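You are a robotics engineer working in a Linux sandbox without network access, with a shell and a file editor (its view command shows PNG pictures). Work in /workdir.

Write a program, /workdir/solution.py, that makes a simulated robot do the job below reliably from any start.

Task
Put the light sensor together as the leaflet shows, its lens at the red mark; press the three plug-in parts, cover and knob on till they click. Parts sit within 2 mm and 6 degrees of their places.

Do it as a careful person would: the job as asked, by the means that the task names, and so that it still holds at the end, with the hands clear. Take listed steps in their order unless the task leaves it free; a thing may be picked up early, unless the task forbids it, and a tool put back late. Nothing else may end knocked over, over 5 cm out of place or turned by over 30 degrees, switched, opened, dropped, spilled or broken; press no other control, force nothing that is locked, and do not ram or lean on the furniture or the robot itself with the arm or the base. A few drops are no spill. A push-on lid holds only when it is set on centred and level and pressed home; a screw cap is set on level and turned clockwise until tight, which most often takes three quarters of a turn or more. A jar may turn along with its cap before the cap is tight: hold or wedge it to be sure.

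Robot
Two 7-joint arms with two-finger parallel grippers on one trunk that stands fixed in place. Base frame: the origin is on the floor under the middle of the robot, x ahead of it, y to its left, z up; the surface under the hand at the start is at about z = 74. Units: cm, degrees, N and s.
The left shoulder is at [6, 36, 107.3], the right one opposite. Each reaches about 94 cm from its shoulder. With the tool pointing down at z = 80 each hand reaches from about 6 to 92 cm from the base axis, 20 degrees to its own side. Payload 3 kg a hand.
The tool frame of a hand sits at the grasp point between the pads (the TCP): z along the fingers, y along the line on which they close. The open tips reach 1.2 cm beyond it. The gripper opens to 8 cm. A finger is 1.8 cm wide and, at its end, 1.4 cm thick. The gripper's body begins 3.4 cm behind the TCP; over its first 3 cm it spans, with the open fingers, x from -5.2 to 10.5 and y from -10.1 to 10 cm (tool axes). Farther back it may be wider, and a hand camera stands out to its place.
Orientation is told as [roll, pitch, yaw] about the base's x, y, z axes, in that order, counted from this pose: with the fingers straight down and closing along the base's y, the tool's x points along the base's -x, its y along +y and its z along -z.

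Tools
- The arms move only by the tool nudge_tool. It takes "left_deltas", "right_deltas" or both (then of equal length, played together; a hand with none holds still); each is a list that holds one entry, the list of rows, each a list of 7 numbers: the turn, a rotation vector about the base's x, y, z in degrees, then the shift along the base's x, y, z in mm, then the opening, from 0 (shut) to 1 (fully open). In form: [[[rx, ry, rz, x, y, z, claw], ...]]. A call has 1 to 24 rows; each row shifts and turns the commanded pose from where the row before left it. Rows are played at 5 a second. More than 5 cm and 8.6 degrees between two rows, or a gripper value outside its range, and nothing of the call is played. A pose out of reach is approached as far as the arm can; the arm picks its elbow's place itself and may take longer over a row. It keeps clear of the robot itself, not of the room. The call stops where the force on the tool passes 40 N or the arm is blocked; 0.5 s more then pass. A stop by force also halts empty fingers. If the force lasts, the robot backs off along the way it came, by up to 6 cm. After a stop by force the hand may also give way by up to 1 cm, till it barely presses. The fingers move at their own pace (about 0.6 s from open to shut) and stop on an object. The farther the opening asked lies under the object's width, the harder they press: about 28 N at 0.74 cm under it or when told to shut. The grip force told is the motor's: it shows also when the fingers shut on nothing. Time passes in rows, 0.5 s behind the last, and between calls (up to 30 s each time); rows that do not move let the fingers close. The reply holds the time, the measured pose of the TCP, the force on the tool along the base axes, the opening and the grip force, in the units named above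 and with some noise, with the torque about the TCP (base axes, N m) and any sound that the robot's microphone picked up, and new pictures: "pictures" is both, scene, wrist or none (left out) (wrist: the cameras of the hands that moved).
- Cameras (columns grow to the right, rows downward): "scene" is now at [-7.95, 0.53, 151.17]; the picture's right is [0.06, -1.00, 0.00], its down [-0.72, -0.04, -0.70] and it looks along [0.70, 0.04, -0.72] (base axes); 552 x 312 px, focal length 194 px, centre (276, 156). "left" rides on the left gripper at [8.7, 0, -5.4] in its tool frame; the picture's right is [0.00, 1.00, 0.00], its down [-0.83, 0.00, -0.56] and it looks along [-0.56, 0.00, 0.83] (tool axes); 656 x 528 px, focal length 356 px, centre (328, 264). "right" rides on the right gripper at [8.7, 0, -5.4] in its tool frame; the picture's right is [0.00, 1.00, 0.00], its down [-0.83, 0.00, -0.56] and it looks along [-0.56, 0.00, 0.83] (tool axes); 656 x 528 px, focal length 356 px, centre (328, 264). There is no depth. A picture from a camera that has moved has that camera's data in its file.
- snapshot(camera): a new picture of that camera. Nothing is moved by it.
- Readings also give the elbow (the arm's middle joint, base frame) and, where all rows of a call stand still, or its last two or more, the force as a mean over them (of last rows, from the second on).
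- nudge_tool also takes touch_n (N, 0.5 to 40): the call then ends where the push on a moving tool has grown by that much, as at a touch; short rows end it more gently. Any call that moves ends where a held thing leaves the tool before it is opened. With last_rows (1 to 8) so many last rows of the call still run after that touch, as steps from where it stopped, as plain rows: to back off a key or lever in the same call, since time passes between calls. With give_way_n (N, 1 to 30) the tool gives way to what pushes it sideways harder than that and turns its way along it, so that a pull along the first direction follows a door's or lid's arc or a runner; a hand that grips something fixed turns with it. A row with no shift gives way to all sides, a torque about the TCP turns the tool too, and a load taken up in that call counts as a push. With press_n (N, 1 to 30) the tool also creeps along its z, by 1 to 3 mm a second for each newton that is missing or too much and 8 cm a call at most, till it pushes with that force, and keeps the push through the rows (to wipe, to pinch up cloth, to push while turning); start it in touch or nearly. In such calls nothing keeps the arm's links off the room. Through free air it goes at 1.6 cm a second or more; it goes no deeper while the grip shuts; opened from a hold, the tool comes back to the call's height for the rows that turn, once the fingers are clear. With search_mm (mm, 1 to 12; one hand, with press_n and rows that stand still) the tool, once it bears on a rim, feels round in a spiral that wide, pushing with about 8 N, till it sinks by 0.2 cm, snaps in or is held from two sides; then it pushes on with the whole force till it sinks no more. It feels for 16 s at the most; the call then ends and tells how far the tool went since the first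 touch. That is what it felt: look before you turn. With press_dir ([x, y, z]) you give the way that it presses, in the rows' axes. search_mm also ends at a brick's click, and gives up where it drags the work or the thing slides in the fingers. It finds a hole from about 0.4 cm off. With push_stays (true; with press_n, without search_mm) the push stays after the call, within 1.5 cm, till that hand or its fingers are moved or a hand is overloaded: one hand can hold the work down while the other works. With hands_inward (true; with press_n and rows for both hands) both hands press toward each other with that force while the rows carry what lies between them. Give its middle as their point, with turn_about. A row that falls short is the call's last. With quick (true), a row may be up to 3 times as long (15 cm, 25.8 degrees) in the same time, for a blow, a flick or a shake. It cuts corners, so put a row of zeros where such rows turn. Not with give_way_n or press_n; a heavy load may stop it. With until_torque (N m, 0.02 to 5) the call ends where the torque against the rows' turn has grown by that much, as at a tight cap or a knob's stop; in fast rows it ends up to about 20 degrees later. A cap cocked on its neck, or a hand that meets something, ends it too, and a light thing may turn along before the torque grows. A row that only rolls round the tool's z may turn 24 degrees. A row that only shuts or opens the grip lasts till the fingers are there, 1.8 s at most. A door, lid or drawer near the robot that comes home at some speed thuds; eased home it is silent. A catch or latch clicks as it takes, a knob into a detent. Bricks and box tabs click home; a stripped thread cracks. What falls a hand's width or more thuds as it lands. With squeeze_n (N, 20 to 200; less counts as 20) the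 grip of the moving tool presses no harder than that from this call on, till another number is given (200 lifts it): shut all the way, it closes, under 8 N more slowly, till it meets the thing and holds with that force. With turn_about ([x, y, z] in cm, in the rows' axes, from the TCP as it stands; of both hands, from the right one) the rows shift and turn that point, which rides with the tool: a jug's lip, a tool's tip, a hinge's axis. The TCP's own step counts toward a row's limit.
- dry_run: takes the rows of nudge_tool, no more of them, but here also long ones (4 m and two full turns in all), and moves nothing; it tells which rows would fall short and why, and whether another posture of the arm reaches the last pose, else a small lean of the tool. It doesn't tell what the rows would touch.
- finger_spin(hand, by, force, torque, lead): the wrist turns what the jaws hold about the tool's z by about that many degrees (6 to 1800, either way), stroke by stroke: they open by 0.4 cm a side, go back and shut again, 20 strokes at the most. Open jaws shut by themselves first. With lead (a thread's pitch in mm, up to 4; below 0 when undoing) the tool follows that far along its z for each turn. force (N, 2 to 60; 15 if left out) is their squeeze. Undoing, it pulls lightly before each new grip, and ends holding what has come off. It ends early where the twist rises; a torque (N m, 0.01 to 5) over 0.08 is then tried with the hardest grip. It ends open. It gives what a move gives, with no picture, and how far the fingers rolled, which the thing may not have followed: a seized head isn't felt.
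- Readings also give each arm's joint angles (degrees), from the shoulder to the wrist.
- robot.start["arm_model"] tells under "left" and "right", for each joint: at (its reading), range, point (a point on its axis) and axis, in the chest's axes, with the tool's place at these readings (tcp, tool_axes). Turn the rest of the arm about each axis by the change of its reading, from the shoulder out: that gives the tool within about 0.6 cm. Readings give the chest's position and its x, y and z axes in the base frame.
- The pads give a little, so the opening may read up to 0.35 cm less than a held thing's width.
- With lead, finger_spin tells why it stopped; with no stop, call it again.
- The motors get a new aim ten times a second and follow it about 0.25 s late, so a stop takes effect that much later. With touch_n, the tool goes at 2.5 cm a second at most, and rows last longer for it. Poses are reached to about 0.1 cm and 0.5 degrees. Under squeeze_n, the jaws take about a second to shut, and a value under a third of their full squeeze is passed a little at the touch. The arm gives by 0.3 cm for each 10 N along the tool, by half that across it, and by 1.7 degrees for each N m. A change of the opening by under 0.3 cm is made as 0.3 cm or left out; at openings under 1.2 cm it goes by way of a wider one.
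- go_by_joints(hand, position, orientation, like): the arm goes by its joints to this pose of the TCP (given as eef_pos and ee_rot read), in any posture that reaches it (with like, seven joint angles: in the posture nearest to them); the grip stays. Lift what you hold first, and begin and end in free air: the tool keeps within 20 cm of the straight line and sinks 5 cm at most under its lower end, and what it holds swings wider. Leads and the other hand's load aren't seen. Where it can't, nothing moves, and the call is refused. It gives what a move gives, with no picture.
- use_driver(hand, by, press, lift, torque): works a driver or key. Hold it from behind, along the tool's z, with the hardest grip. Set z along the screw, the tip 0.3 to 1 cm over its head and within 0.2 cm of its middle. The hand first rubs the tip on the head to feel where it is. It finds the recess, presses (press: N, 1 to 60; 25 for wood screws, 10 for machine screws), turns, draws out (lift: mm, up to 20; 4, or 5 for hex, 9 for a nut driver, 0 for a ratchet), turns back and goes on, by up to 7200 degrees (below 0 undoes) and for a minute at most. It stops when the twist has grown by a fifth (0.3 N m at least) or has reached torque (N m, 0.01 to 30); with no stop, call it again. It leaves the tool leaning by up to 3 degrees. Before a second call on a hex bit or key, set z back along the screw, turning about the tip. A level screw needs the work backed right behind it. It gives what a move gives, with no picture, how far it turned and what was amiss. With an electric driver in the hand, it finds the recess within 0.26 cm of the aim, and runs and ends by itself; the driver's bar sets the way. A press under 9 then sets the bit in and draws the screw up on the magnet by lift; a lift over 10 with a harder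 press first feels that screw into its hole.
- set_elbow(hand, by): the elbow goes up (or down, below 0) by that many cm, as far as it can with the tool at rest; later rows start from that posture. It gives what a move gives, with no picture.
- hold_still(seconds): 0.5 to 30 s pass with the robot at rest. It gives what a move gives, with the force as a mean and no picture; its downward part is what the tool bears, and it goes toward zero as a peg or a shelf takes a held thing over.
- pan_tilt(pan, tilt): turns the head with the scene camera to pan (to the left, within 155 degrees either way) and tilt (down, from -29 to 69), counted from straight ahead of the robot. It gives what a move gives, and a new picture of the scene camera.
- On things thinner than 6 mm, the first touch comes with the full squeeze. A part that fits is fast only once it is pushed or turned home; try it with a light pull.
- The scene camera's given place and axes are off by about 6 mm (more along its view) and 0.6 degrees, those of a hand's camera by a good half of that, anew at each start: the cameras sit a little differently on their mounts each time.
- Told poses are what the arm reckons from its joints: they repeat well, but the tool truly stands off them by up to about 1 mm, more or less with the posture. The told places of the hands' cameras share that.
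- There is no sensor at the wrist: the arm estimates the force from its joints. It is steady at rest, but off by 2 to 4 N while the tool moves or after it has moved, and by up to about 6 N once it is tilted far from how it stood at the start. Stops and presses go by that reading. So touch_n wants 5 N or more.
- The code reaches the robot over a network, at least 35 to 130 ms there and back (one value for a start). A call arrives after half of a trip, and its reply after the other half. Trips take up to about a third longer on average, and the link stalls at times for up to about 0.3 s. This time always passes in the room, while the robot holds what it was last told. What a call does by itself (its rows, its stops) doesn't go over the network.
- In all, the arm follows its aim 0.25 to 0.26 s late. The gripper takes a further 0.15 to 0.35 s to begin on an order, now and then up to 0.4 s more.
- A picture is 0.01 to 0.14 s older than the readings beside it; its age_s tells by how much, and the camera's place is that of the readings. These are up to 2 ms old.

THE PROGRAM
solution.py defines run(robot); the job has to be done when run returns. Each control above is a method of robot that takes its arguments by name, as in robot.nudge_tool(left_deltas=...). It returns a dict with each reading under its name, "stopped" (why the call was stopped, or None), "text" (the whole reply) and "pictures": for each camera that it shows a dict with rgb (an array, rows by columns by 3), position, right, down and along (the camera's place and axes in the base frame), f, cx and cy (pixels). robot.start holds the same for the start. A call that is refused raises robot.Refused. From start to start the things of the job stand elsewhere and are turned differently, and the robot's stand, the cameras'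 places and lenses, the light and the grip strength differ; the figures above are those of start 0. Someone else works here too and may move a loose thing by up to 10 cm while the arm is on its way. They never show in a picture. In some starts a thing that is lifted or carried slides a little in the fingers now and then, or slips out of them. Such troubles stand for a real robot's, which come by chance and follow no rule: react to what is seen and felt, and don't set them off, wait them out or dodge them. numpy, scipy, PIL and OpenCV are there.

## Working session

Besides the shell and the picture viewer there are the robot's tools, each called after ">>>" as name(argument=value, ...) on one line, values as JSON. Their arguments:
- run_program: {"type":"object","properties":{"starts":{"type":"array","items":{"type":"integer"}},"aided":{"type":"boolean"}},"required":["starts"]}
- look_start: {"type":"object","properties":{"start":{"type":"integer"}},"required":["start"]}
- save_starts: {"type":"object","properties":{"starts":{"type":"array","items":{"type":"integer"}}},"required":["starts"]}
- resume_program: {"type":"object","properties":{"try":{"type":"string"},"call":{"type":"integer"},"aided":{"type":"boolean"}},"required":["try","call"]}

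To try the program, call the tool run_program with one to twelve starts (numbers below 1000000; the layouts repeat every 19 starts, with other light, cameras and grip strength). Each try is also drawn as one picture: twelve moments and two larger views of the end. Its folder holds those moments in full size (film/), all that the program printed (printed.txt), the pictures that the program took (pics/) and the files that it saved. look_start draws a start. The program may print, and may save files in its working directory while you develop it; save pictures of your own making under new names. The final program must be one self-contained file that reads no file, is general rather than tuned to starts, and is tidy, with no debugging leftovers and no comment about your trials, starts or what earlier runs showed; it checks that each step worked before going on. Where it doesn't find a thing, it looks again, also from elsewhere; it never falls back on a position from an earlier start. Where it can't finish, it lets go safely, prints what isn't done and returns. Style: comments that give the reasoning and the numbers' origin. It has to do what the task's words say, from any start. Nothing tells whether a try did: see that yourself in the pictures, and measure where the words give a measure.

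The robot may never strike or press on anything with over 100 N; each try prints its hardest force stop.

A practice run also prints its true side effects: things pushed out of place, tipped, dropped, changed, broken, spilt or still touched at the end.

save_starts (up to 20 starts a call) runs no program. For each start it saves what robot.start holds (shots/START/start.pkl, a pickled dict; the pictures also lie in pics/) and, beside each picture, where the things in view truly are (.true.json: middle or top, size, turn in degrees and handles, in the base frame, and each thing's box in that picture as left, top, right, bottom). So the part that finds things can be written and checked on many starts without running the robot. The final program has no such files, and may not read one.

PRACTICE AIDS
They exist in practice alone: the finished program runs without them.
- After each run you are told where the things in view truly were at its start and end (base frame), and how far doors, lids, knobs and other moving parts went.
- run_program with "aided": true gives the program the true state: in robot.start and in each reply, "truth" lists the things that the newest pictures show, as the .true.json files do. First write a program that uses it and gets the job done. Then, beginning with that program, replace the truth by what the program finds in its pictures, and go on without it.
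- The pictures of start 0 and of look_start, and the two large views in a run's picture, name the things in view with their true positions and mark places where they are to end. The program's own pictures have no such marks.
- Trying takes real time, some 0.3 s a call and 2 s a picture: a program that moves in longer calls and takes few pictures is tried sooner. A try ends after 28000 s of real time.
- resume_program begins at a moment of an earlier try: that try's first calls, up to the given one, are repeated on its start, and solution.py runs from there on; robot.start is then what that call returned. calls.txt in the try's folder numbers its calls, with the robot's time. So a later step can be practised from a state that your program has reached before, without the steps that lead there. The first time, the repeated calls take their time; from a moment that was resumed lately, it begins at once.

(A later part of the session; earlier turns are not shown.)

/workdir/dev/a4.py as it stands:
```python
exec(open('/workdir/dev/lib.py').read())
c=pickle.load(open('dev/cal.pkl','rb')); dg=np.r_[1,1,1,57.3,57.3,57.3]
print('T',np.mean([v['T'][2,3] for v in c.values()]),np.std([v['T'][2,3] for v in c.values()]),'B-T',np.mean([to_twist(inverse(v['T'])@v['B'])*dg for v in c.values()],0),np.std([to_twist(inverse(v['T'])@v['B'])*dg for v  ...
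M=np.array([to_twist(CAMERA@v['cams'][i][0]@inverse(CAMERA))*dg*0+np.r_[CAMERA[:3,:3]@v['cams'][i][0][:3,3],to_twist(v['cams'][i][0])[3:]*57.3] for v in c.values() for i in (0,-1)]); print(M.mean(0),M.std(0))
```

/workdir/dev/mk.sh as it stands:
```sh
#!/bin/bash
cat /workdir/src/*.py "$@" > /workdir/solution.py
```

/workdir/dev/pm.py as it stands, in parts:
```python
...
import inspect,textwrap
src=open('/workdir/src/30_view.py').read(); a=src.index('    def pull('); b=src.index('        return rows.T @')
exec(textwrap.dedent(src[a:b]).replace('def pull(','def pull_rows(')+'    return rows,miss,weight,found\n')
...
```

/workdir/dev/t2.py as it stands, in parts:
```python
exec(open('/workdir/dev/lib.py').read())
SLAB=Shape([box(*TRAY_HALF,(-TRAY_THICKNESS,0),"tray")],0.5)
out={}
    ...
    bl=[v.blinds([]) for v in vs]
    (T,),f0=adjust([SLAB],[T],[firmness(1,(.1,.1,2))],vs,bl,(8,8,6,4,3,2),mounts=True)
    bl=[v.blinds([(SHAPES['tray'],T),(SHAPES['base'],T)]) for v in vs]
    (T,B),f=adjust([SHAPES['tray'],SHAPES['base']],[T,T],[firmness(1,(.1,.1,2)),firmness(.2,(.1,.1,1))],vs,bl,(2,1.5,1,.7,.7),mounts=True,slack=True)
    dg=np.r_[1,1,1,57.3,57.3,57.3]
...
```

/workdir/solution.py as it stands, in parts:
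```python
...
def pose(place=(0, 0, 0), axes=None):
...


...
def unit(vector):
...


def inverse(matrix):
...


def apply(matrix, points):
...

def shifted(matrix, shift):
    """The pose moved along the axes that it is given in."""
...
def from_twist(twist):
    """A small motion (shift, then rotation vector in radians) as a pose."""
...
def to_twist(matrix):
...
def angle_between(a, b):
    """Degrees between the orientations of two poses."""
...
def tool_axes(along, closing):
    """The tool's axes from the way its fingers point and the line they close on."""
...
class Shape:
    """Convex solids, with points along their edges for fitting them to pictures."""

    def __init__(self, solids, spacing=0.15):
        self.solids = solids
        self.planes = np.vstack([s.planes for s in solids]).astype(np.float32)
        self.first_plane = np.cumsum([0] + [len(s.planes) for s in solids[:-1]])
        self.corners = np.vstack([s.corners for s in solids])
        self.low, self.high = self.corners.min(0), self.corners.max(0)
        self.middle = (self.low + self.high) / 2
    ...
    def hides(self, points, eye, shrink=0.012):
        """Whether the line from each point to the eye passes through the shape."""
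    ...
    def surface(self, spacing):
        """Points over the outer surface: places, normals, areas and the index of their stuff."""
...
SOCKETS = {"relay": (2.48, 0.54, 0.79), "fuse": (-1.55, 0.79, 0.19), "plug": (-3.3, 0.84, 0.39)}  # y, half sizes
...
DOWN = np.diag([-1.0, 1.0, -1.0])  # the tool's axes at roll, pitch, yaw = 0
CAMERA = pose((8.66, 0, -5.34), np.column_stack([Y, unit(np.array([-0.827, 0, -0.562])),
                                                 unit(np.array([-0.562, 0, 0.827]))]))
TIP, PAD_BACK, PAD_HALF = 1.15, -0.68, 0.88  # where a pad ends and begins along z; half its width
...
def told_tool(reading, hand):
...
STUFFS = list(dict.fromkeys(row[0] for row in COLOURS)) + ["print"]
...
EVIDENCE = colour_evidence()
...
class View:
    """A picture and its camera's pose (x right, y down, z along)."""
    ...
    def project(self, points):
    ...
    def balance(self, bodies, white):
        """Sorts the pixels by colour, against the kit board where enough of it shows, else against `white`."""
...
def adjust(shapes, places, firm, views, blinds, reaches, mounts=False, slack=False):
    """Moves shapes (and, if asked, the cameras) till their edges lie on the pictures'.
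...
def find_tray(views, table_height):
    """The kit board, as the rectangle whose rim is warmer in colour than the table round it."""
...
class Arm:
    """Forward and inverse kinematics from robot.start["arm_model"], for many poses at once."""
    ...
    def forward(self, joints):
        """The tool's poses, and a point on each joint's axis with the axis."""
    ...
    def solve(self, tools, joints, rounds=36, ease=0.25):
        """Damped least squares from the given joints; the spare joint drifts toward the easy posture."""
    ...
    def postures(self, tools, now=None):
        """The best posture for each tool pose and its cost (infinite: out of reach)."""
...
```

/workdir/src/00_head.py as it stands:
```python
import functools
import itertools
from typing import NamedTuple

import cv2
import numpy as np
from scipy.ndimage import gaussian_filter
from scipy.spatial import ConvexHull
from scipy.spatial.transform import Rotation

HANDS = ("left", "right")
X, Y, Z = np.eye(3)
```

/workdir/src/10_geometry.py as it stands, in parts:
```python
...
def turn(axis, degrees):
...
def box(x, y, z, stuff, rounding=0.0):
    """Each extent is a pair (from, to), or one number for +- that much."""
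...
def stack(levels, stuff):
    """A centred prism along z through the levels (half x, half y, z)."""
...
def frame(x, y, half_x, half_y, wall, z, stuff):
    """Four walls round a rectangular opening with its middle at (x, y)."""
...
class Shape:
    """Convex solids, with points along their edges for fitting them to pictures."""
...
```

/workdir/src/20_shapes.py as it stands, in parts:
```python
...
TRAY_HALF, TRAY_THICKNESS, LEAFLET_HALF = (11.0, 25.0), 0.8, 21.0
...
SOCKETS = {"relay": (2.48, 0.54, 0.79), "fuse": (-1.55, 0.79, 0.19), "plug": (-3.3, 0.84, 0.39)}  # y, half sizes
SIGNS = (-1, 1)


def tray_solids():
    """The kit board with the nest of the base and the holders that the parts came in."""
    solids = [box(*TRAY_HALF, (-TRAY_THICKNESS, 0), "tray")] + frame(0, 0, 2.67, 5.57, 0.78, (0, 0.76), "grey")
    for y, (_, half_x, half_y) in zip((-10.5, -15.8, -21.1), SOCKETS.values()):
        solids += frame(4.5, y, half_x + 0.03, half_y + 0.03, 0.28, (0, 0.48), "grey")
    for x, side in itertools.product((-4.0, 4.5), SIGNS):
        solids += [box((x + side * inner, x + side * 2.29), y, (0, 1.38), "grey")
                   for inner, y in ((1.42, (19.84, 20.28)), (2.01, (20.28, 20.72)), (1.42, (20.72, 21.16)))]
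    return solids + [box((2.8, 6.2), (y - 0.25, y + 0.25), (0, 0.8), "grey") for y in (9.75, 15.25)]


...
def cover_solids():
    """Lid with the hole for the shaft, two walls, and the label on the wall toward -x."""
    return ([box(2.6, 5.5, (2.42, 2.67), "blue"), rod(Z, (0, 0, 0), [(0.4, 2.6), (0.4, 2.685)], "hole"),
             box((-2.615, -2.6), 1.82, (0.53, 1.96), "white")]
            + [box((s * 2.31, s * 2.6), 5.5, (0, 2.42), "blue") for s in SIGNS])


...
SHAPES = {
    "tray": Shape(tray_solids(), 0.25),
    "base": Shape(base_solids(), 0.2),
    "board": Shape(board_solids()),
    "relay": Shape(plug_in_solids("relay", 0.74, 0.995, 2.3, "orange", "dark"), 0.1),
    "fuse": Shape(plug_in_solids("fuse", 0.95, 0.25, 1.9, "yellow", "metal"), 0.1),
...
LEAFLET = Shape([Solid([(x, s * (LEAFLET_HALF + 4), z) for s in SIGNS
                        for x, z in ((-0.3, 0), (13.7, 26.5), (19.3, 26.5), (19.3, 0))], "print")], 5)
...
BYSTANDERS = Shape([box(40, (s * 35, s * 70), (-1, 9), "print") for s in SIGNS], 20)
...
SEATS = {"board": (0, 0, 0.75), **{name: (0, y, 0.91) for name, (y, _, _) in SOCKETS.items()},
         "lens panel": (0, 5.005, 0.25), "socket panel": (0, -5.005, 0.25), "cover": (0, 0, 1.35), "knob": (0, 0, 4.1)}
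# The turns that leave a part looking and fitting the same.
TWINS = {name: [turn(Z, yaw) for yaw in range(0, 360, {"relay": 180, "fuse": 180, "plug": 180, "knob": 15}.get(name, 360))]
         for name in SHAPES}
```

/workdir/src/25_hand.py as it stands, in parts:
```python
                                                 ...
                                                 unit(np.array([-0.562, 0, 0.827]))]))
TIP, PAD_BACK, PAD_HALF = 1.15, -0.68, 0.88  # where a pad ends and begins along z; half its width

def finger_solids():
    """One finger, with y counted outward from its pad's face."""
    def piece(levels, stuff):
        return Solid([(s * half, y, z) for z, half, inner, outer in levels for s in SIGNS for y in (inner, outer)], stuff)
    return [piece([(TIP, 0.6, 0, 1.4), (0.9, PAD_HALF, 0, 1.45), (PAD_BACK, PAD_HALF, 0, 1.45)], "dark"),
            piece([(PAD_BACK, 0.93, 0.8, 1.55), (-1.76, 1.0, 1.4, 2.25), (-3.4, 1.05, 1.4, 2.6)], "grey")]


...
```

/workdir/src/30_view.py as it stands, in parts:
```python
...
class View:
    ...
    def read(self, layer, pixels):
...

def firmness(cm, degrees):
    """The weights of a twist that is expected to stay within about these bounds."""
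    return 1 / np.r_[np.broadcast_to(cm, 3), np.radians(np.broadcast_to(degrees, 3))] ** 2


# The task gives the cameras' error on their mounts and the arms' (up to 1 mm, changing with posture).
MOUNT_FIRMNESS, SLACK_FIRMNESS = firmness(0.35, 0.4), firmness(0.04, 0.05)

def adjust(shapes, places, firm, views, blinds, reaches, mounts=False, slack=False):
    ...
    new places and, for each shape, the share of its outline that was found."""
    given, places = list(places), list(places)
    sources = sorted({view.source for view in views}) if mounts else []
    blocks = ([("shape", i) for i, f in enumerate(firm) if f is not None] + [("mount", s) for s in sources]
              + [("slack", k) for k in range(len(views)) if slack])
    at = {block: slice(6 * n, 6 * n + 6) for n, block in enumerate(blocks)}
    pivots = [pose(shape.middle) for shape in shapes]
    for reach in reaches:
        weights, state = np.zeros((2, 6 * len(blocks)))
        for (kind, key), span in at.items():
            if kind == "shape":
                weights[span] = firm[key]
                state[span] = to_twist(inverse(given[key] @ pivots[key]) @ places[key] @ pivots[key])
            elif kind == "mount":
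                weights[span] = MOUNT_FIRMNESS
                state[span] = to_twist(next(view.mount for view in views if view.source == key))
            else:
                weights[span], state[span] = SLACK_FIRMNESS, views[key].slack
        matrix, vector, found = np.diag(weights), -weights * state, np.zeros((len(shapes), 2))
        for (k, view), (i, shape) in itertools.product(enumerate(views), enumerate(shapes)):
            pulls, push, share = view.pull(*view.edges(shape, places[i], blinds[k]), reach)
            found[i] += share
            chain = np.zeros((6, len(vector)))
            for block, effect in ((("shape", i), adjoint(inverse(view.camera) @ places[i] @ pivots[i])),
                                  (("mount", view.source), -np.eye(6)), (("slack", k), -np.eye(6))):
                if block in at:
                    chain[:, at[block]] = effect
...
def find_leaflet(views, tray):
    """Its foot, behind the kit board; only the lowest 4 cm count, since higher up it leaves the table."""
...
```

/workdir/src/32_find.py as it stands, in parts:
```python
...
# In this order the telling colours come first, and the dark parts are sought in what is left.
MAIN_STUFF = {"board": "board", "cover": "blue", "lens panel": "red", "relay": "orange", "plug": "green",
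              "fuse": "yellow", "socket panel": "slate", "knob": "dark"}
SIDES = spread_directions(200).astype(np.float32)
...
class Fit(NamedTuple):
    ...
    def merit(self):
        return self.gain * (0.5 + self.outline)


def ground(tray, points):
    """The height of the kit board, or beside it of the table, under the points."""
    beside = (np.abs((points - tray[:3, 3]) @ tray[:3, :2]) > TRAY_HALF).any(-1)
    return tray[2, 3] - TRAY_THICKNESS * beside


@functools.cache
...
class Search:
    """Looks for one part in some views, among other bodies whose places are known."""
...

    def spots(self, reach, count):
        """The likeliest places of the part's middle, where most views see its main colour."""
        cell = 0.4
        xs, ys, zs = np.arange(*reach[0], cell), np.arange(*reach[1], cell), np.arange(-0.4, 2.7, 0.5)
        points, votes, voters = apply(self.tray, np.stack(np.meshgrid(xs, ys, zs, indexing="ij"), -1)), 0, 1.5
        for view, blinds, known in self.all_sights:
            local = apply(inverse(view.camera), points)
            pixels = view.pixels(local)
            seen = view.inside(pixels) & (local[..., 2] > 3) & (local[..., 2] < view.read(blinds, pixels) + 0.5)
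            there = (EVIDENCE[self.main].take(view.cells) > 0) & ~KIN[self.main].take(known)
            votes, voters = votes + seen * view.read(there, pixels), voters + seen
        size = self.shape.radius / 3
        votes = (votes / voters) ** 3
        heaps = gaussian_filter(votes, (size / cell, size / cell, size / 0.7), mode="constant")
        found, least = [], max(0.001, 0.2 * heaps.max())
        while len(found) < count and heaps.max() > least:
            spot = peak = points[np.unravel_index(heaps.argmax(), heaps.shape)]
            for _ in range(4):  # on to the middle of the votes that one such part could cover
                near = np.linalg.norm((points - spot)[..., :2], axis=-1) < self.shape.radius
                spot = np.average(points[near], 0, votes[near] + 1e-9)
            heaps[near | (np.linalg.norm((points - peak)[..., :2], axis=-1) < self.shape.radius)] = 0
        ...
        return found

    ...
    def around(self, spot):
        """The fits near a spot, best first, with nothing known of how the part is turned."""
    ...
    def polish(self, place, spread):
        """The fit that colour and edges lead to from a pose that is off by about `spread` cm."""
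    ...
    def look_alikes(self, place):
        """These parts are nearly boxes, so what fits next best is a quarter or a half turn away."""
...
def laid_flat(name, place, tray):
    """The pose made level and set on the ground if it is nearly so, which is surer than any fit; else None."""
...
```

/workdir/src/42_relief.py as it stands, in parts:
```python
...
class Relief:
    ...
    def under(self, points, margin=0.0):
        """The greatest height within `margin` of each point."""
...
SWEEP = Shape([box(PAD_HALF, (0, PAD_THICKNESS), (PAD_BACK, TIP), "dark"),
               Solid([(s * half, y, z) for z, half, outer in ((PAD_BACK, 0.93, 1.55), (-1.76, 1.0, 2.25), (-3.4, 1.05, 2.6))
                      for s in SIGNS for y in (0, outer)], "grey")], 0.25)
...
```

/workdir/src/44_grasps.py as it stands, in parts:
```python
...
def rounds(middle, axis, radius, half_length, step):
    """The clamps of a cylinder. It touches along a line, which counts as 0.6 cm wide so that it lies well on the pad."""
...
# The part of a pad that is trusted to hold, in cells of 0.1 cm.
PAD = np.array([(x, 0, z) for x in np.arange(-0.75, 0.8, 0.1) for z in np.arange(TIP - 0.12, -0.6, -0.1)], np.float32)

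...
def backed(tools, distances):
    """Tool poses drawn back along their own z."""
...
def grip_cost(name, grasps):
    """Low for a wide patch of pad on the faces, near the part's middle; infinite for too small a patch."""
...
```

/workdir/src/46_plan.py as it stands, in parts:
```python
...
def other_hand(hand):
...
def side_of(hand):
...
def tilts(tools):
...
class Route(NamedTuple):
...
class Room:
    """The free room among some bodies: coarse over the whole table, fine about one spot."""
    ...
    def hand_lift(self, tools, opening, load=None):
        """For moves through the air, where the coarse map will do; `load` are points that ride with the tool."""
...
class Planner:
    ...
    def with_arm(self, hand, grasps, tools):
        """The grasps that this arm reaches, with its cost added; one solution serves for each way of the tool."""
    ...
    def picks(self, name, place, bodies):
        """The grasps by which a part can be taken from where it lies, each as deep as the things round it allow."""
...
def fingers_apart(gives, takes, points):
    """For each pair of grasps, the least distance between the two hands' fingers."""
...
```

View /workdir/v/b.png

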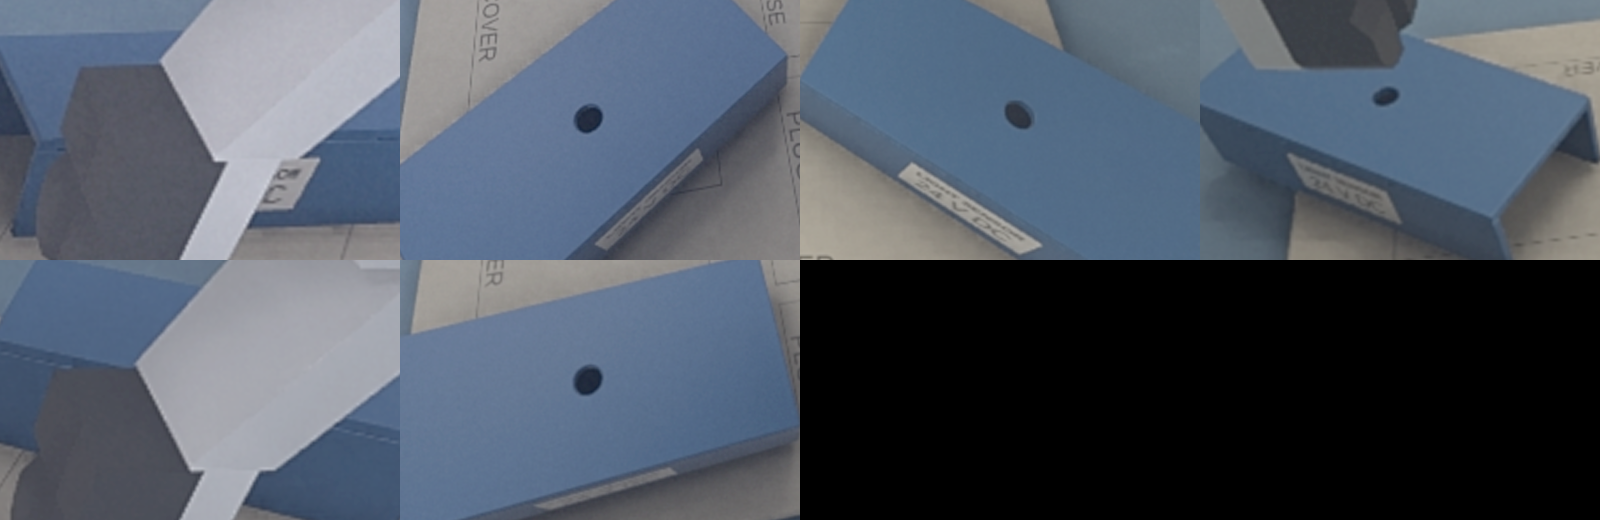

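```bash
cd /workdir; python - <<'E'
def sub(p,*pairs):
    s=open(p).read()
    for a,b in pairs:
        assert a in s,(p,a); s=s.replace(a,b)
    open(p,'w').write(s)
open('dev/sub.py','w').write('''def sub(p,*pairs):
    p='/workdir/src/'+p if '/' not in p else p
    s=open(p).read()
    for a,b in pairs:
        assert s.count(a)==1,(p,s.count(a),a); s=s.replace(a,b)
    open(p,'w').write(s)
''')
sub('src/20_shapes.py',
('''    solids = [box(*TRAY_HALF, (-TRAY_THICKNESS, 0), "tray")] + frame(0, 0, 2.67, 5.57, 0.78, (0, 0.76), "grey")''',
'''    solids = [SLAB] + frame(0, 0, 2.68, 5.575, 0.775, (0, 0.75), "grey")'''),
('0.28, (0, 0.48), "grey")','0.275, (0, 0.46), "grey")'),('y, (0, 1.38), "grey")','y, (0, 1.395), "grey")'),
('box((2.8, 6.2), (y - 0.25, y + 0.25), (0, 0.8), "grey") for y in (9.75, 15.25)','box((2.73, 6.28), (y - 0.27, y + 0.27), (0, 0.75), "grey") for y in (9.78, 15.24)'),
('SIGNS = (-1, 1)\n','SIGNS = (-1, 1)\nSLAB = stack([(11.01, 25.03, -TRAY_THICKNESS), (11.01, 25.03, -0.11), (10.75, 24.77, 0)], "tray")\n'),
('''two walls, and the label on the wall toward -x."""''','''and two walls, each with a label."""'''),
('''"hole"),
             box((-2.615, -2.6), 1.82, (0.53, 1.96), "white")]
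''','''"hole")]
            + [box((s * 2.6, s * 2.615), 1.82, (0.53, 1.96), "white") for s in SIGNS]
'''),
('''TWINS = {name: [turn(Z, yaw) for yaw in range(0, 360, {"relay": 180, "fuse": 180, "plug": 180, "knob": 15}.get(name, 360))]
         for name in SHAPES}''','''TWIN_STEPS = {"relay": 180, "fuse": 180, "plug": 180, "cover": 180, "knob": 15}
TWINS = {name: [turn(Z, yaw) for yaw in range(0, 360, TWIN_STEPS.get(name, 360))] for name in SHAPES}'''))
s=open('src/25_hand.py').read()
s=s.replace('1.15, -0.68, 0.88','1.2, -0.61, 0.88').replace('-0.646','-0.576').replace(', 0.9)',', 0.97)').replace('(0.9, PAD_HALF','(0.97, PAD_HALF').replace('(-1.76, 1.0','(-1.7, 1.0')
open('src/25_hand.py','w').write(s)
sub('src/42_relief.py',('(-1.76, 1.0','(-1.7, 1.0'))
sub('src/44_grasps.py',('TIP - 0.12, -0.6, -0.1','TIP - 0.1, PAD_BACK + 0.08, -0.1'))
sub('src/30_view.py',
('''def firmness(cm, degrees):
    """The weights of a twist that is expected to stay within about these bounds."""
    return 1 / np.r_[np.broadcast_to(cm, 3), np.radians(np.broadcast_to(degrees, 3))] ** 2''',
'''def firmness(cm, degrees, axes=np.eye(3)):
    """The weights of a twist that is expected to stay within about these bounds along and about `axes`."""
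    both = np.kron(np.eye(2), axes)
    return both / np.r_[np.broadcast_to(cm, 3), np.radians(np.broadcast_to(degrees, 3))] ** 2 @ both.T'''),
('firmness(0.04, 0.05)','firmness(0.05, 0.06)'),
('weights, state = np.zeros((2, 6 * len(blocks)))','matrix, state = np.zeros((6 * len(blocks),) * 2), np.zeros(6 * len(blocks))'),
('weights[span] = firm[key]','matrix[span, span] = firm[key]'),('weights[span] = MOUNT','matrix[span, span] = MOUNT'),
('weights[span], state[span] = SLACK','matrix[span, span], state[span] = SLACK'),
('matrix, vector, found = np.diag(weights), -weights * state, np','vector, found = -matrix @ state, np'))
sub('dev/t2.py',('SLAB=Shape([box(*TRAY_HALF,(-TRAY_THICKNESS,0),"tray")],0.5)','SL=Shape([SLAB],.5)'),('[SLAB],[T]','[SL],[T]'),(",74)",")"),('(2,1.5,1,.7,.7)','(2,1.5,1,1,.7,.7,.7)'))
E
OMP_NUM_THREADS=1 python dev/t2.py | cut -c1-90 | tail -5; python dev/a4.py
```

```text
33 [0.8] [0.72 0.76] 0.69 [-0.06  0.06 -0.06  0.13  0.07  0.14] [0.04 0.03 0.03 0.05 0.03 
34 [0.84] [0.75 0.78] 0.7 [ 0.    0.01  0.02  0.04 -0.05  0.03] [0.05 0.04 0.04 0.04 0.04 
35 [0.82] [0.74 0.8 ] 0.72 [ 0.01  0.02 -0.11 -0.04 -0.06  0.01] [0.05 0.04 0.09 0.04 0.03
36 [0.85] [0.73 0.76] 0.66 [ 0.03  0.04  0.02  0.01 -0.1  -0.07] [0.03 0.04 0.03 0.03 0.03
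37 [0.87] [0.72 0.75] 0.7 [-0.01  0.04 -0.01 -0.02  0.    0.04] [0.03 0.04 0.02 0.04 0.03 
T 74.78981807244809 0.032251178221044334 B-T [ 0.002 -0.002  0.01   0.028 -0.067 -0.005] [0.001 0.002 0.002 0.01  0.024 0.006]
[ 0.095 -0.005 -0.075  0.037 -0.028 -0.046] [0.291 0.227 0.304 0.201 0.194 0.227]
```

```bash
cd /workdir; cat > src/50_rig.py <<'E'


# --------------------------------------------------------------------------
# The robot's controls, in terms of poses as the arms tell them
# --------------------------------------------------------------------------

class Trouble(Exception):
    """A step didn't work out; the work is taken up again from a fresh look."""


FULL_OPENING = 8.0
ROW_SHIFT, ROW_TURN, MOST_ROWS = 3.0, 7.0, 24  # well under the 5 cm and 8.6 degrees that a row may have


def difference(start, goal):
    """The turn (degrees) and the shift (cm) from one pose to another, in the base's axes."""
    return Rotation.from_matrix(goal[:3, :3] @ start[:3, :3].T).as_rotvec(degrees=True), goal[:3, 3] - start[:3, 3]


class Rig:
    def __init__(self, robot):
        self.robot, self.now, self.clicks = robot, robot.start, 0
        self.asked = dict.fromkeys(HANDS, FULL_OPENING)

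    def tool(self, hand):
        return told_tool(self.now, hand)

    def joints(self, hand):
        return np.array(self.now[hand + "_joint angles"])

    def opening(self, hand):
        return self.now[hand + "_grip_width"]

    def call(self, control, **arguments):
        """Gives why the call was stopped, or None."""
        try:
            self.now = getattr(self.robot, control)(**arguments)
        except self.robot.Refused as refusal:
            raise Trouble(f"{control} was refused: {refusal}") from None
        self.clicks += "click" in self.now["text"]
        return self.now["stopped"]

    def play(self, hand, rows, **options):
        for first in range(0, len(rows), MOST_ROWS):
            deltas = [[*map(float, row), float(self.asked[hand] / FULL_OPENING)] for row in rows[first:first + MOST_ROWS]]
            if stopped := self.call("nudge_tool", **{hand + "_deltas": [deltas]}, **options):
                return stopped

    def follow(self, hand, poses, step=ROW_SHIFT, **options):
        """Straight lines through the poses, in rows of at most `step` cm."""
        rows = []
        for start, goal in zip([self.tool(hand), *poses], poses):
            spin, shift = difference(start, goal)
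            count = int(max(np.linalg.norm(shift) / step, np.linalg.norm(spin) / ROW_TURN)) + 1
            rows += [np.r_[spin, 10 * shift] / count] * count
        return self.play(hand, rows, **options)

    def move(self, hand, poses, step=ROW_SHIFT, **options):
        """As `follow`, where nothing should be in the way."""
        if stopped := self.follow(hand, poses, step, **options):
            raise Trouble(stopped)

    def settle(self, hand, goal):
        """The joints stick, so a move ends up to 0.1 cm off; a few corrections bring that to 0.03."""
        for _ in range(6):
            spin, shift = difference(self.tool(hand), goal)
            if np.linalg.norm(shift) < 0.03 and np.linalg.norm(spin) < 0.6:
                return
            if np.linalg.norm(shift) > 0.5 or np.linalg.norm(spin) > 3:
                raise Trouble(f"the {hand} hand fell short of its aim")
            self.play(hand, [0.7 * np.r_[spin * (np.linalg.norm(spin) > 0.4), 10 * shift]])

    def probe(self, hand, shift, force, step=0.1):
        """Moves on till the push has grown by `force`, which the stop then lets off; gives the cm left to go."""
        goal = shifted(self.tool(hand), shift)
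        self.follow(hand, [goal], step, touch_n=force)
        return (goal - self.tool(hand))[:3, 3] @ unit(shift)

    def grip(self, hand, opening):
        """The fingers begin up to 0.75 s late and take 0.6 s: four still rows and the 0.5 s behind them cover that."""
        self.asked[hand] = min(opening, FULL_OPENING)
        self.play(hand, np.zeros((4, 6)))

    def picture(self, hand):
        self.play(hand, np.zeros((2, 6)), pictures="wrist")
        return self.now
E
cat > src/55_kit.py <<'E'


# --------------------------------------------------------------------------
# What is known of the kit, and how pictures keep that up to date
# --------------------------------------------------------------------------

class Held(NamedTuple):
    name: str
    hand: str
    grasp: np.void  # as measured: its "tool" is where the hand truly has the part


class Kit:
    def __init__(self, tray):
        self.tray = self.base = tray
        self.leaflet = shifted(tray, (TRAY_HALF[0] + 2, 0, -TRAY_THICKNESS))  # as near as it could stand, till it is seen
        self.places, self.seated, self.held = {}, [], None
        self.mounts = {hand: np.eye(4) for hand in HANDS}
        self.errors = {hand: np.eye(4) for hand in HANDS}  # from the told tool to the true one, as last seen
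        self.whites = dict.fromkeys(HANDS)

    @property
    def table(self):
        return self.tray[2, 3] - TRAY_THICKNESS

    def seat(self, name):
        """Where a part belongs. The board has some play on its pins, so what goes onto it follows the board."""
        if "board" in self.seated and name in (*SOCKETS, "knob"):
            off = to_twist(inverse(self.seat("board")) @ self.places["board"]) * (1, 1, 0, 0, 0, 1)
            return self.base @ from_twist(off) @ pose(SEATS[name])
        return self.base @ pose(SEATS[name])

    def bodies(self, *without):
        fixed = [(SHAPES["tray"], self.tray), (SHAPES["base"], self.base), (LEAFLET, self.leaflet)]
        return fixed + [(SHAPES[name], place) for name, place in self.places.items() if name not in without]

    def obstacles(self, *without):
        return self.bodies(*without) + [(BYSTANDERS, self.tray)]

    def calibrate(self, views):
        """Fits the kit board, the base and how both cameras sit, all at once; then finds the leaflet."""
        level = firmness(1, (0.1, 0.1, 2))
        blinds = [view.blinds([]) for view in views]
        (rough,), _ = adjust([Shape([SLAB], 0.5)], [find_tray(views)[1]], [level], views, blinds, (8, 8, 6, 4, 3, 2), mounts=True)
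        shapes = [SHAPES["tray"], SHAPES["base"]]
        blinds = [view.blinds([(shape, rough) for shape in shapes]) for view in views]
        ways = [rough, rough @ pose(axes=turn(Z, 180))]
        tray = max(ways, key=lambda way: adjust(shapes[:1], [way], [level], views, blinds, (2, 1))[1][0])
        for view in views:
            view.balance([(shapes[0], tray)], None)
            self.whites[view.source] = view.white
        mark = np.array([(x, y, 0.25) for x in (-0.6, 0, 0.6) for y in (3.3, 3.7, 4.1)])
        red = EVIDENCE[STUFFS.index("red")]
        base = max(ways, key=lambda way: sum(red[view.read(view.cells, view.project(apply(way, mark)))].sum() for view in views))
        (self.tray, self.base), found = adjust(shapes, [tray, base], [level, firmness(0.2, (0.1, 0.1, 1))], views, blinds,
                                               (2, 1.5, 1, 1, 0.7, 0.7, 0.7), mounts=True, slack=True)
        if found.min() < 0.5:
            raise Trouble("the kit board and the base aren't clearly seen")
        self.mounts.update({view.source: view.mount for view in views})
        self.leaflet = find_leaflet(views, self.tray)[1]

    def see(self, reading, hand):
        """The hand's picture, its camera placed by the kit board and the base in it."""
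        view = View(reading, hand, self.mounts[hand])
        bodies = self.bodies()
        if self.held:
            bodies.append((SHAPES[self.held.name], view.tools[self.held.hand] @ inverse(self.held.grasp["tool"])))
        anchors = bodies[:2] + [(SHAPES[name], self.places[name]) for name in self.seated]
        adjust(*zip(*anchors), [None] * len(anchors), [view], [view.blinds(bodies)], (4, 3, 2, 1.5, 1, 0.7, 0.7), slack=True)
        view.balance(bodies, self.whites[hand])
        self.whites[hand], self.errors[hand] = view.white, view.tool @ inverse(view.tools[hand])
        return view

    def search(self, name, views):
        return Search(name, views, self.bodies(name), self.tray)

    def find(self, name, views):
        """Looks for a part anywhere in the views; tells whether it was found."""
        self.places.pop(name, None)
        search, fits = self.search(name, views), []
        for spot in search.spots(Room(self, self.bodies()).coarse, 5):
            fits.append(search.around(spot)[0])
            if fits[-1].sure():
                break
        best = max(fits, key=lambda fit: fit.colour + fit.outline, default=None)
        if best and best.likely():
            self.places[name] = best.place
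        return name in self.places

    def refit(self, name, views):
        """Fits a part where it was last seen, if it is still there."""
        search = self.search(name, views)
        fit = search.look_alikes(search.polish(self.places[name], 0.2).place)[0]
        if fit.likely():
            self.places[name] = self.rested(name, search, fit.place)
        return fit.likely()

    def rested(self, name, search, place):
        flat = laid_flat(name, place, self.tray)
        if flat is None:
            return place
        return search.settle(flat, firmness((0.2, 0.2, 0.01), (0.1, 0.1, 5), flat[:3, :3].T), (1, 0.7, 0.7)).place

    def miss(self, name):
        """How far a part is from its seat: cm aside, cm too high, and degrees."""
        seat, place, middle = self.seat(name), self.places[name], SHAPES[name].middle
        off = apply(inverse(seat) @ place, middle) - middle
        angle = min(angle_between(seat @ pose(axes=twin), place) for twin in TWINS[name])
        return np.linalg.norm(off[:2]), off[2], tilts(place @ pose(axes=DOWN)) if name == "knob" else angle

    def measure_hold(self, name, grasp, views):
        """The grasp as the pictures of the holding hand show it, or None if the part isn't in it.

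        The pads centre and square the part, so it is only free to slide and turn between them."""
        search, tool = self.search(name, views), views[-1].tool
        place = tool @ inverse(squared(grasp))
        axes = grasp["tool"][:3, :3]
        fit = search.settle(place, firmness((0.08, 0.02, 0.08), (1, 4, 1), axes), (3, 2, 1.5, 1, 0.7, 0.7))
        if not fit.sure():
            slid = search.settle(search.polish(place, 0.5).place, firmness(0.3, 10), (1, 0.7))
            fit = slid if slid.merit() > 1.15 * fit.merit() else fit
        if not fit.likely():
            return None
        grasp = grasp.copy()
        grasp["tool"] = inverse(fit.place) @ tool
        return grasp


def squared(grasp):
    """The grasp's tool pose with the faces flat on the pads and midway between them."""
    local = inverse(grasp["clamp"]) @ grasp["tool"]
    closing = Y * np.sign(local[1, 1])
    return grasp["clamp"] @ pose(local[:3, 3] * (1, 0, 1), tool_axes(local[:3, 2] * (1, 0, 1), closing))
E
cat > src/60_hands.py <<'E'


# --------------------------------------------------------------------------
# Moving about and looking
# --------------------------------------------------------------------------

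CLEARANCE = 1.2  # cm kept between a travelling hand, or its load, and all below it
LOOK_DISTANCE = 7.0  # a hand's camera looks straight at what lies this far beyond the TCP


class Hands:
    """Moves the hands by true poses. One hand works over the kit at a time; the other waits aside."""

    def __init__(self, rig, kit):
        self.rig, self.kit = rig, kit
        self.planner = Planner(kit, {hand: Arm(rig.robot.start, hand) for hand in HANDS})

    def tool(self, hand):
        return self.kit.errors[hand] @ self.rig.tool(hand)

    def told(self, hand, tool):
        return inverse(self.kit.errors[hand]) @ tool

    def look(self, hand):
        return self.kit.see(self.rig.picture(hand), hand)

    def line(self, hand, tool, step=ROW_SHIFT, **options):
        self.rig.move(hand, [self.told(hand, tool)], step, **options)

    def exactly(self, hand, tool, step=1.0):
        self.line(hand, tool, step)
        self.rig.settle(hand, self.told(hand, tool))

    def load(self, hand):
        held = self.kit.held
        return apply(inverse(held.grasp["tool"]), SHAPES[held.name].corners) if held and held.hand == hand else None

    def path(self, hand, goal, joints):
        """Poses from here to the goal: straight up, across just above everything, straight down.

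        The tool turns the way round that its last joint does, and keeps its turning away from the leaflet."""
        start, now = self.tool(hand), self.rig.joints(hand)
        axes = self.planner.arms[hand].forward(np.linspace(now, joints, 30))[0][:, :3, :3]
        yaw = Rotation.from_matrix(axes[1:] @ axes[:-1].transpose(0, 2, 1)).as_rotvec(degrees=True)[:, 2].sum()
        rest = difference(pose(axes=turn(Z, yaw)) @ start, goal)[0]
        shift, room, paths = goal[:3, 3] - start[:3, 3], Room(self.kit, self.kit.obstacles()), []
        for bulge in (0, 7, 14):
            count = int(max((np.linalg.norm(shift) + 2 * bulge) / ROW_SHIFT, (abs(yaw) + np.linalg.norm(rest)) / ROW_TURN)) + 3
            tools = np.array([pose(start[:3, 3] + t * shift - bulge * np.sin(np.pi * t) * X,
                                   turn(rest, t) @ turn(Z, (t - 1) * yaw) @ turn(Z, yaw) @ start[:3, :3])
                              for t in np.linspace(0, 1, count)])
            lifts = room.hand_lift(tools, max(self.rig.opening(hand), self.rig.asked[hand]), self.load(hand)) + CLEARANCE
            lifts = np.minimum(np.maximum.accumulate(lifts), np.maximum.accumulate(lifts[::-1])[::-1]).clip(0)
            tools[:, 2, 3] += lifts
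            paths.append((lifts.max() + 0.25 * bulge, [*tools, goal]))
        return min(paths, key=lambda path: path[0])[1]

    def travel(self, hand, goal):
        for _ in range(2):
            (joints,), (cost,) = self.planner.postures(hand, [goal], self.rig.joints(hand))
            if np.isinf(cost):
                raise Trouble(f"the {hand} arm can't reach there")
            self.rig.move(hand, [self.told(hand, tool) for tool in self.path(hand, goal, joints)])
            spin, shift = difference(self.tool(hand), goal)
            if np.linalg.norm(shift) < 0.4 and np.linalg.norm(spin) < 2:
                return
            self.change_posture(hand, goal, joints)
        raise Trouble(f"the {hand} hand didn't get there")

    def change_posture(self, hand, goal, joints):
        """Where a joint has run out, the arm unwinds by its joints, far from everything."""
        away = self.rest_pose(hand)[:3, 3] - 8 * Z
        self.rig.move(hand, [shifted(self.rig.tool(hand), 8 * Z), pose(away, self.rig.tool(hand)[:3, :3])])
        like = self.planner.arms[hand].solve(pose(away, goal[:3, :3])[None], [joints])[0][0]
        angles = Rotation.from_matrix(goal[:3, :3] @ DOWN).as_euler("xyz", degrees=True)
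        self.rig.call("go_by_joints", hand=hand, position=away.tolist(), orientation=angles.tolist(), like=like.tolist())

    def rest_pose(self, hand):
        return pose(np.array([42, 0, self.kit.table + 30]) + 32 * side_of(hand), DOWN)

    def park(self, hand):
        if np.linalg.norm(difference(self.tool(hand), self.rest_pose(hand))[1]) > 2:
            self.travel(hand, self.rest_pose(hand))

    def take_turn(self, hand):
        self.park(other_hand(hand))

    def survey(self, see):
        """Pictures of each half of the kit from four sides. With the hands turning about the
        vertical they also show how the cameras sit."""
        views = []
        for hand in HANDS:
            self.take_turn(hand)
            self.rig.asked[hand] = FULL_OPENING
            target = self.kit.tray[:3, 3] + 3 * X + 12 * side_of(hand)
            outward = unit((target - self.planner.arms[hand].points[0]) * (1, 1, 0))
            for yaw in np.array([70, 0, -80, -170]) * side_of(hand)[1]:
                # A far target is reached with the fingers leaning outward.
                axes = [turn(np.cross(outward, Z), lean) @ turn(Z, yaw) @ DOWN for lean in (0, 10, 20, 30)]
                tools = np.array([pose(target - a @ apply(CAMERA, 25 * Z), a) for a in axes])
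                tools[:, 2, 3] += (Room(self.kit, self.kit.obstacles()).hand_lift(tools, FULL_OPENING) + CLEARANCE).clip(0)
                costs = self.planner.postures(hand, tools)[1] + 0.3 * np.arange(4)
                if np.isfinite(costs.min()):
                    self.travel(hand, tools[costs.argmin()])
                    views.append(see(hand))
        return views

    def viewpoints(self, hand, name, count):
        """Tool poses from which the camera sees most of a part, from directions well apart."""
        shape, place = SHAPES[name], self.kit.places[name]
        middle, distance = apply(place, shape.middle), LOOK_DISTANCE + max(0, shape.radius - 3)
        tools = backed(np.array([pose(middle, turn(Z, yaw) @ turn(Y, lean) @ DOWN)
                                 for yaw in range(0, 360, 30) for lean in (-25, -10, 5, 20)]), distance)
        lifts = (Room(self.kit, self.kit.obstacles()).hand_lift(tools, FULL_OPENING) + CLEARANCE).clip(0)
        tools[:, 2, 3] += lifts
        joints, costs = self.planner.postures(hand, tools, self.rig.joints(hand))
        costs = 0.15 * costs + 0.08 * lifts + np.where(lifts > 7, np.inf, 0)
        points, normals, areas, _ = shape.surface(shape.radius / 4)
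        points, normals, eyes = apply(place, points + 0.02 * normals), normals @ place[:3, :3].T, (tools @ CAMERA)[:, :3, 3]
        shows = np.array([(unit(eye - points) * normals).sum(1).clip(0) ** 0.5 * areas for eye in eyes])
        for body, where in self.kit.bodies()[1:]:
            local = apply(inverse(where), points)
            shows *= [~body.hides(local, eye) for eye in apply(inverse(where), eyes)]
        shows, sights, fresh, chosen = shows / (shows.sum(1).max() + 1e-9), unit(eyes - middle), np.ones(len(points)), []
        for _ in range(count):
            apart = np.min([np.linalg.norm(sights - sights[k], axis=1) for k in chosen] + [np.ones(len(tools))], 0)
            worth = (shows @ fresh + 0.3) * apart - costs - np.where(apart < 0.3, np.inf, 0)
            if np.isfinite(worth.max()):
                chosen.append(worth.argmax())
                fresh = fresh * np.where(shows[chosen[-1]] > 0, 0.6, 1)
        chosen.sort(key=lambda k: joints[k, 6])
        if chosen and abs(joints[chosen[-1], 6] - self.rig.joints(hand)[6]) < abs(joints[chosen[0], 6] - self.rig.joints(hand)[6]):
            chosen.reverse()
        return tools[chosen]

    def close_ups(self, name, count, hand=None):
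        hand = hand or ("left" if self.kit.places[name][1, 3] > 0 else "right")
        self.take_turn(hand)
        self.rig.asked[hand], views = FULL_OPENING, []
        for tool in self.viewpoints(hand, name, count):
            self.travel(hand, tool)
            views.append(self.look(hand))
        if not views:
            raise Trouble(f"no view of the {name}")
        return views
E
python - <<'E'
exec(open('/workdir/dev/sub.py').read())
sub('32_find.py',
('''        return self.gain * (0.5 + self.outline)
''','''        return self.gain * (0.5 + self.outline)

    def sure(self):
        return self.colour > 0.4 and self.outline > 0.6

    def likely(self):
        """Right fits lie well above these shares, and wrong ones have under 0.4 of their outline."""
        return self.gain > 0.3 and self.colour > 0.15 and self.outline > 0.42
'''),
('''    def spots(self, reach, count):
        """The likeliest places of the part's middle, where most views see its main colour."""
        cell = 0.4
        xs, ys, zs = np.arange(*reach[0], cell), np.arange(*reach[1], cell), np.arange(-0.4, 2.7, 0.5)
        points, votes, voters = apply(self.tray, np.stack(np.meshgrid(xs, ys, zs, indexing="ij"), -1)), 0, 1.5
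''','''    def spots(self, relief, count):
        """The likeliest places of the part's middle: on top of what is known, where most views see its main colour."""
        cell = 0.4
        grid = np.meshgrid(np.arange(-26, 22, cell), np.arange(-35, 35, cell), np.arange(0.25, 3, 0.5), indexing="ij")
        points, votes, voters = np.stack(grid, -1) + self.tray[:3, 3] * (1, 1, 0), 0, 1.5
        points[..., 2] += relief.under(points)
'''),
("        votes = (votes / voters) ** 3\n","        votes = (votes / voters) ** 3 * (points[..., 2] < self.tray[2, 3] + 6)\n"),
("(size / cell, size / cell, size / 0.7)","(size / cell, size / cell, size / 0.7)"))
E
cat > src/70_work.py <<'E'


# --------------------------------------------------------------------------
# The work
# --------------------------------------------------------------------------

TOUCH = 6   # N; the force reading is off by up to 4 N while the tool moves
PUSH = 33   # N; push fits need up to 30, and a call stops at 40
CLICKING = (*SOCKETS, "cover", "knob")
# How far above its seat a part first meets what guides it in.
ENTRY = {"board": 0.7, **dict.fromkeys(SOCKETS, 0.6), "lens panel": 3.52, "socket panel": 3.52, "cover": 2.42, "knob": 0.85}
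# Where fingertips press a part home (in its own axes), the line they close on, and their opening.
# The fuse is pressed off its middle, clear of the taller trimmer; the cover on both sides of the shaft.
PRESSES = {"board": ((0, 0, 4.2), X, 0), "relay": ((0, 0, 2.3), X, 0), "fuse": ((0, -0.3, 1.9), X, 0), "plug": ((0, 0, 2.1), X, 0),
           "lens panel": ((0, 0, 3.46), Y, 0), "socket panel": ((0, 0, 3.46), Y, 0), "cover": ((0, 0, 2.67), Y, 3.0),
           "knob": ((0, 0, 1.3), X, 0)}


class Assembler(Hands):
    def __init__(self, rig, kit):
        super().__init__(rig, kit)
        self.clicked, self.views, self.resting = set(), [], None

    # ---- finding

    def find_all(self, views):
        """A part that hides under another is only recognised once that one is known, hence two rounds."""
        loose = [name for name in MAIN_STUFF if name not in self.kit.seated]
        for name in loose:
            if name in self.kit.places and not self.kit.search(name, views).settle(self.kit.places[name]).sure():
                del self.kit.places[name]
        for name in loose + loose:
            if name not in self.kit.places:
                self.kit.find(name, views)

    def examine(self, name):
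        """Close pictures of a part, wherever it is now."""
        if name not in self.kit.places:
            self.find_all(self.survey(self.look))
        if name not in self.kit.places:
            raise Trouble(f"the {name} isn't seen")
        self.views = self.close_ups(name, 4 if name in EARLY else 3)
        if not self.kit.refit(name, self.views):
            self.kit.find(name, self.views)
            raise Trouble(f"the {name} isn't where it was")

    def check_hold(self):
        """Measures how the part sits in the fingers now; gives the picture."""
        name, hand, grasp = self.kit.held
        view = self.look(hand)
        # The pads give, so the opening may read up to 0.35 cm under the width.
        grasp = self.kit.measure_hold(name, grasp, [view]) if abs(self.rig.opening(hand) - grasp["width"] + 0.15) < 0.3 else None
        if grasp is None:
            self.let_go_of_unknown(hand)
            raise Trouble(f"the {name} isn't in the {hand} hand as it was taken")
        self.kit.held = Held(name, hand, grasp)
        return view

    def let_go_of_unknown(self, hand):
        if self.rig.opening(hand) > 0.05:
            self.put_down()
        self.kit.held = None

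    # ---- picking up, handing over, putting down

    def pick(self, name, hand, grasp):
        self.take_turn(hand)
        self.rig.asked[hand] = grasp["width"] + 2 * grasp["gap"] + 2
        self.travel(hand, backed(self.kit.places[name] @ grasp["tool"], 3.5))
        view = self.look(hand)
        before, search = self.kit.places[name], self.kit.search(name, [view])
        fit = search.settle(before, firmness(0.1, 3), (3, 2, 1, 0.7))
        if not fit.likely() or np.linalg.norm(apply(fit.place - before, SHAPES[name].middle)) > 0.2:
            raise Trouble(f"the {name} has moved")
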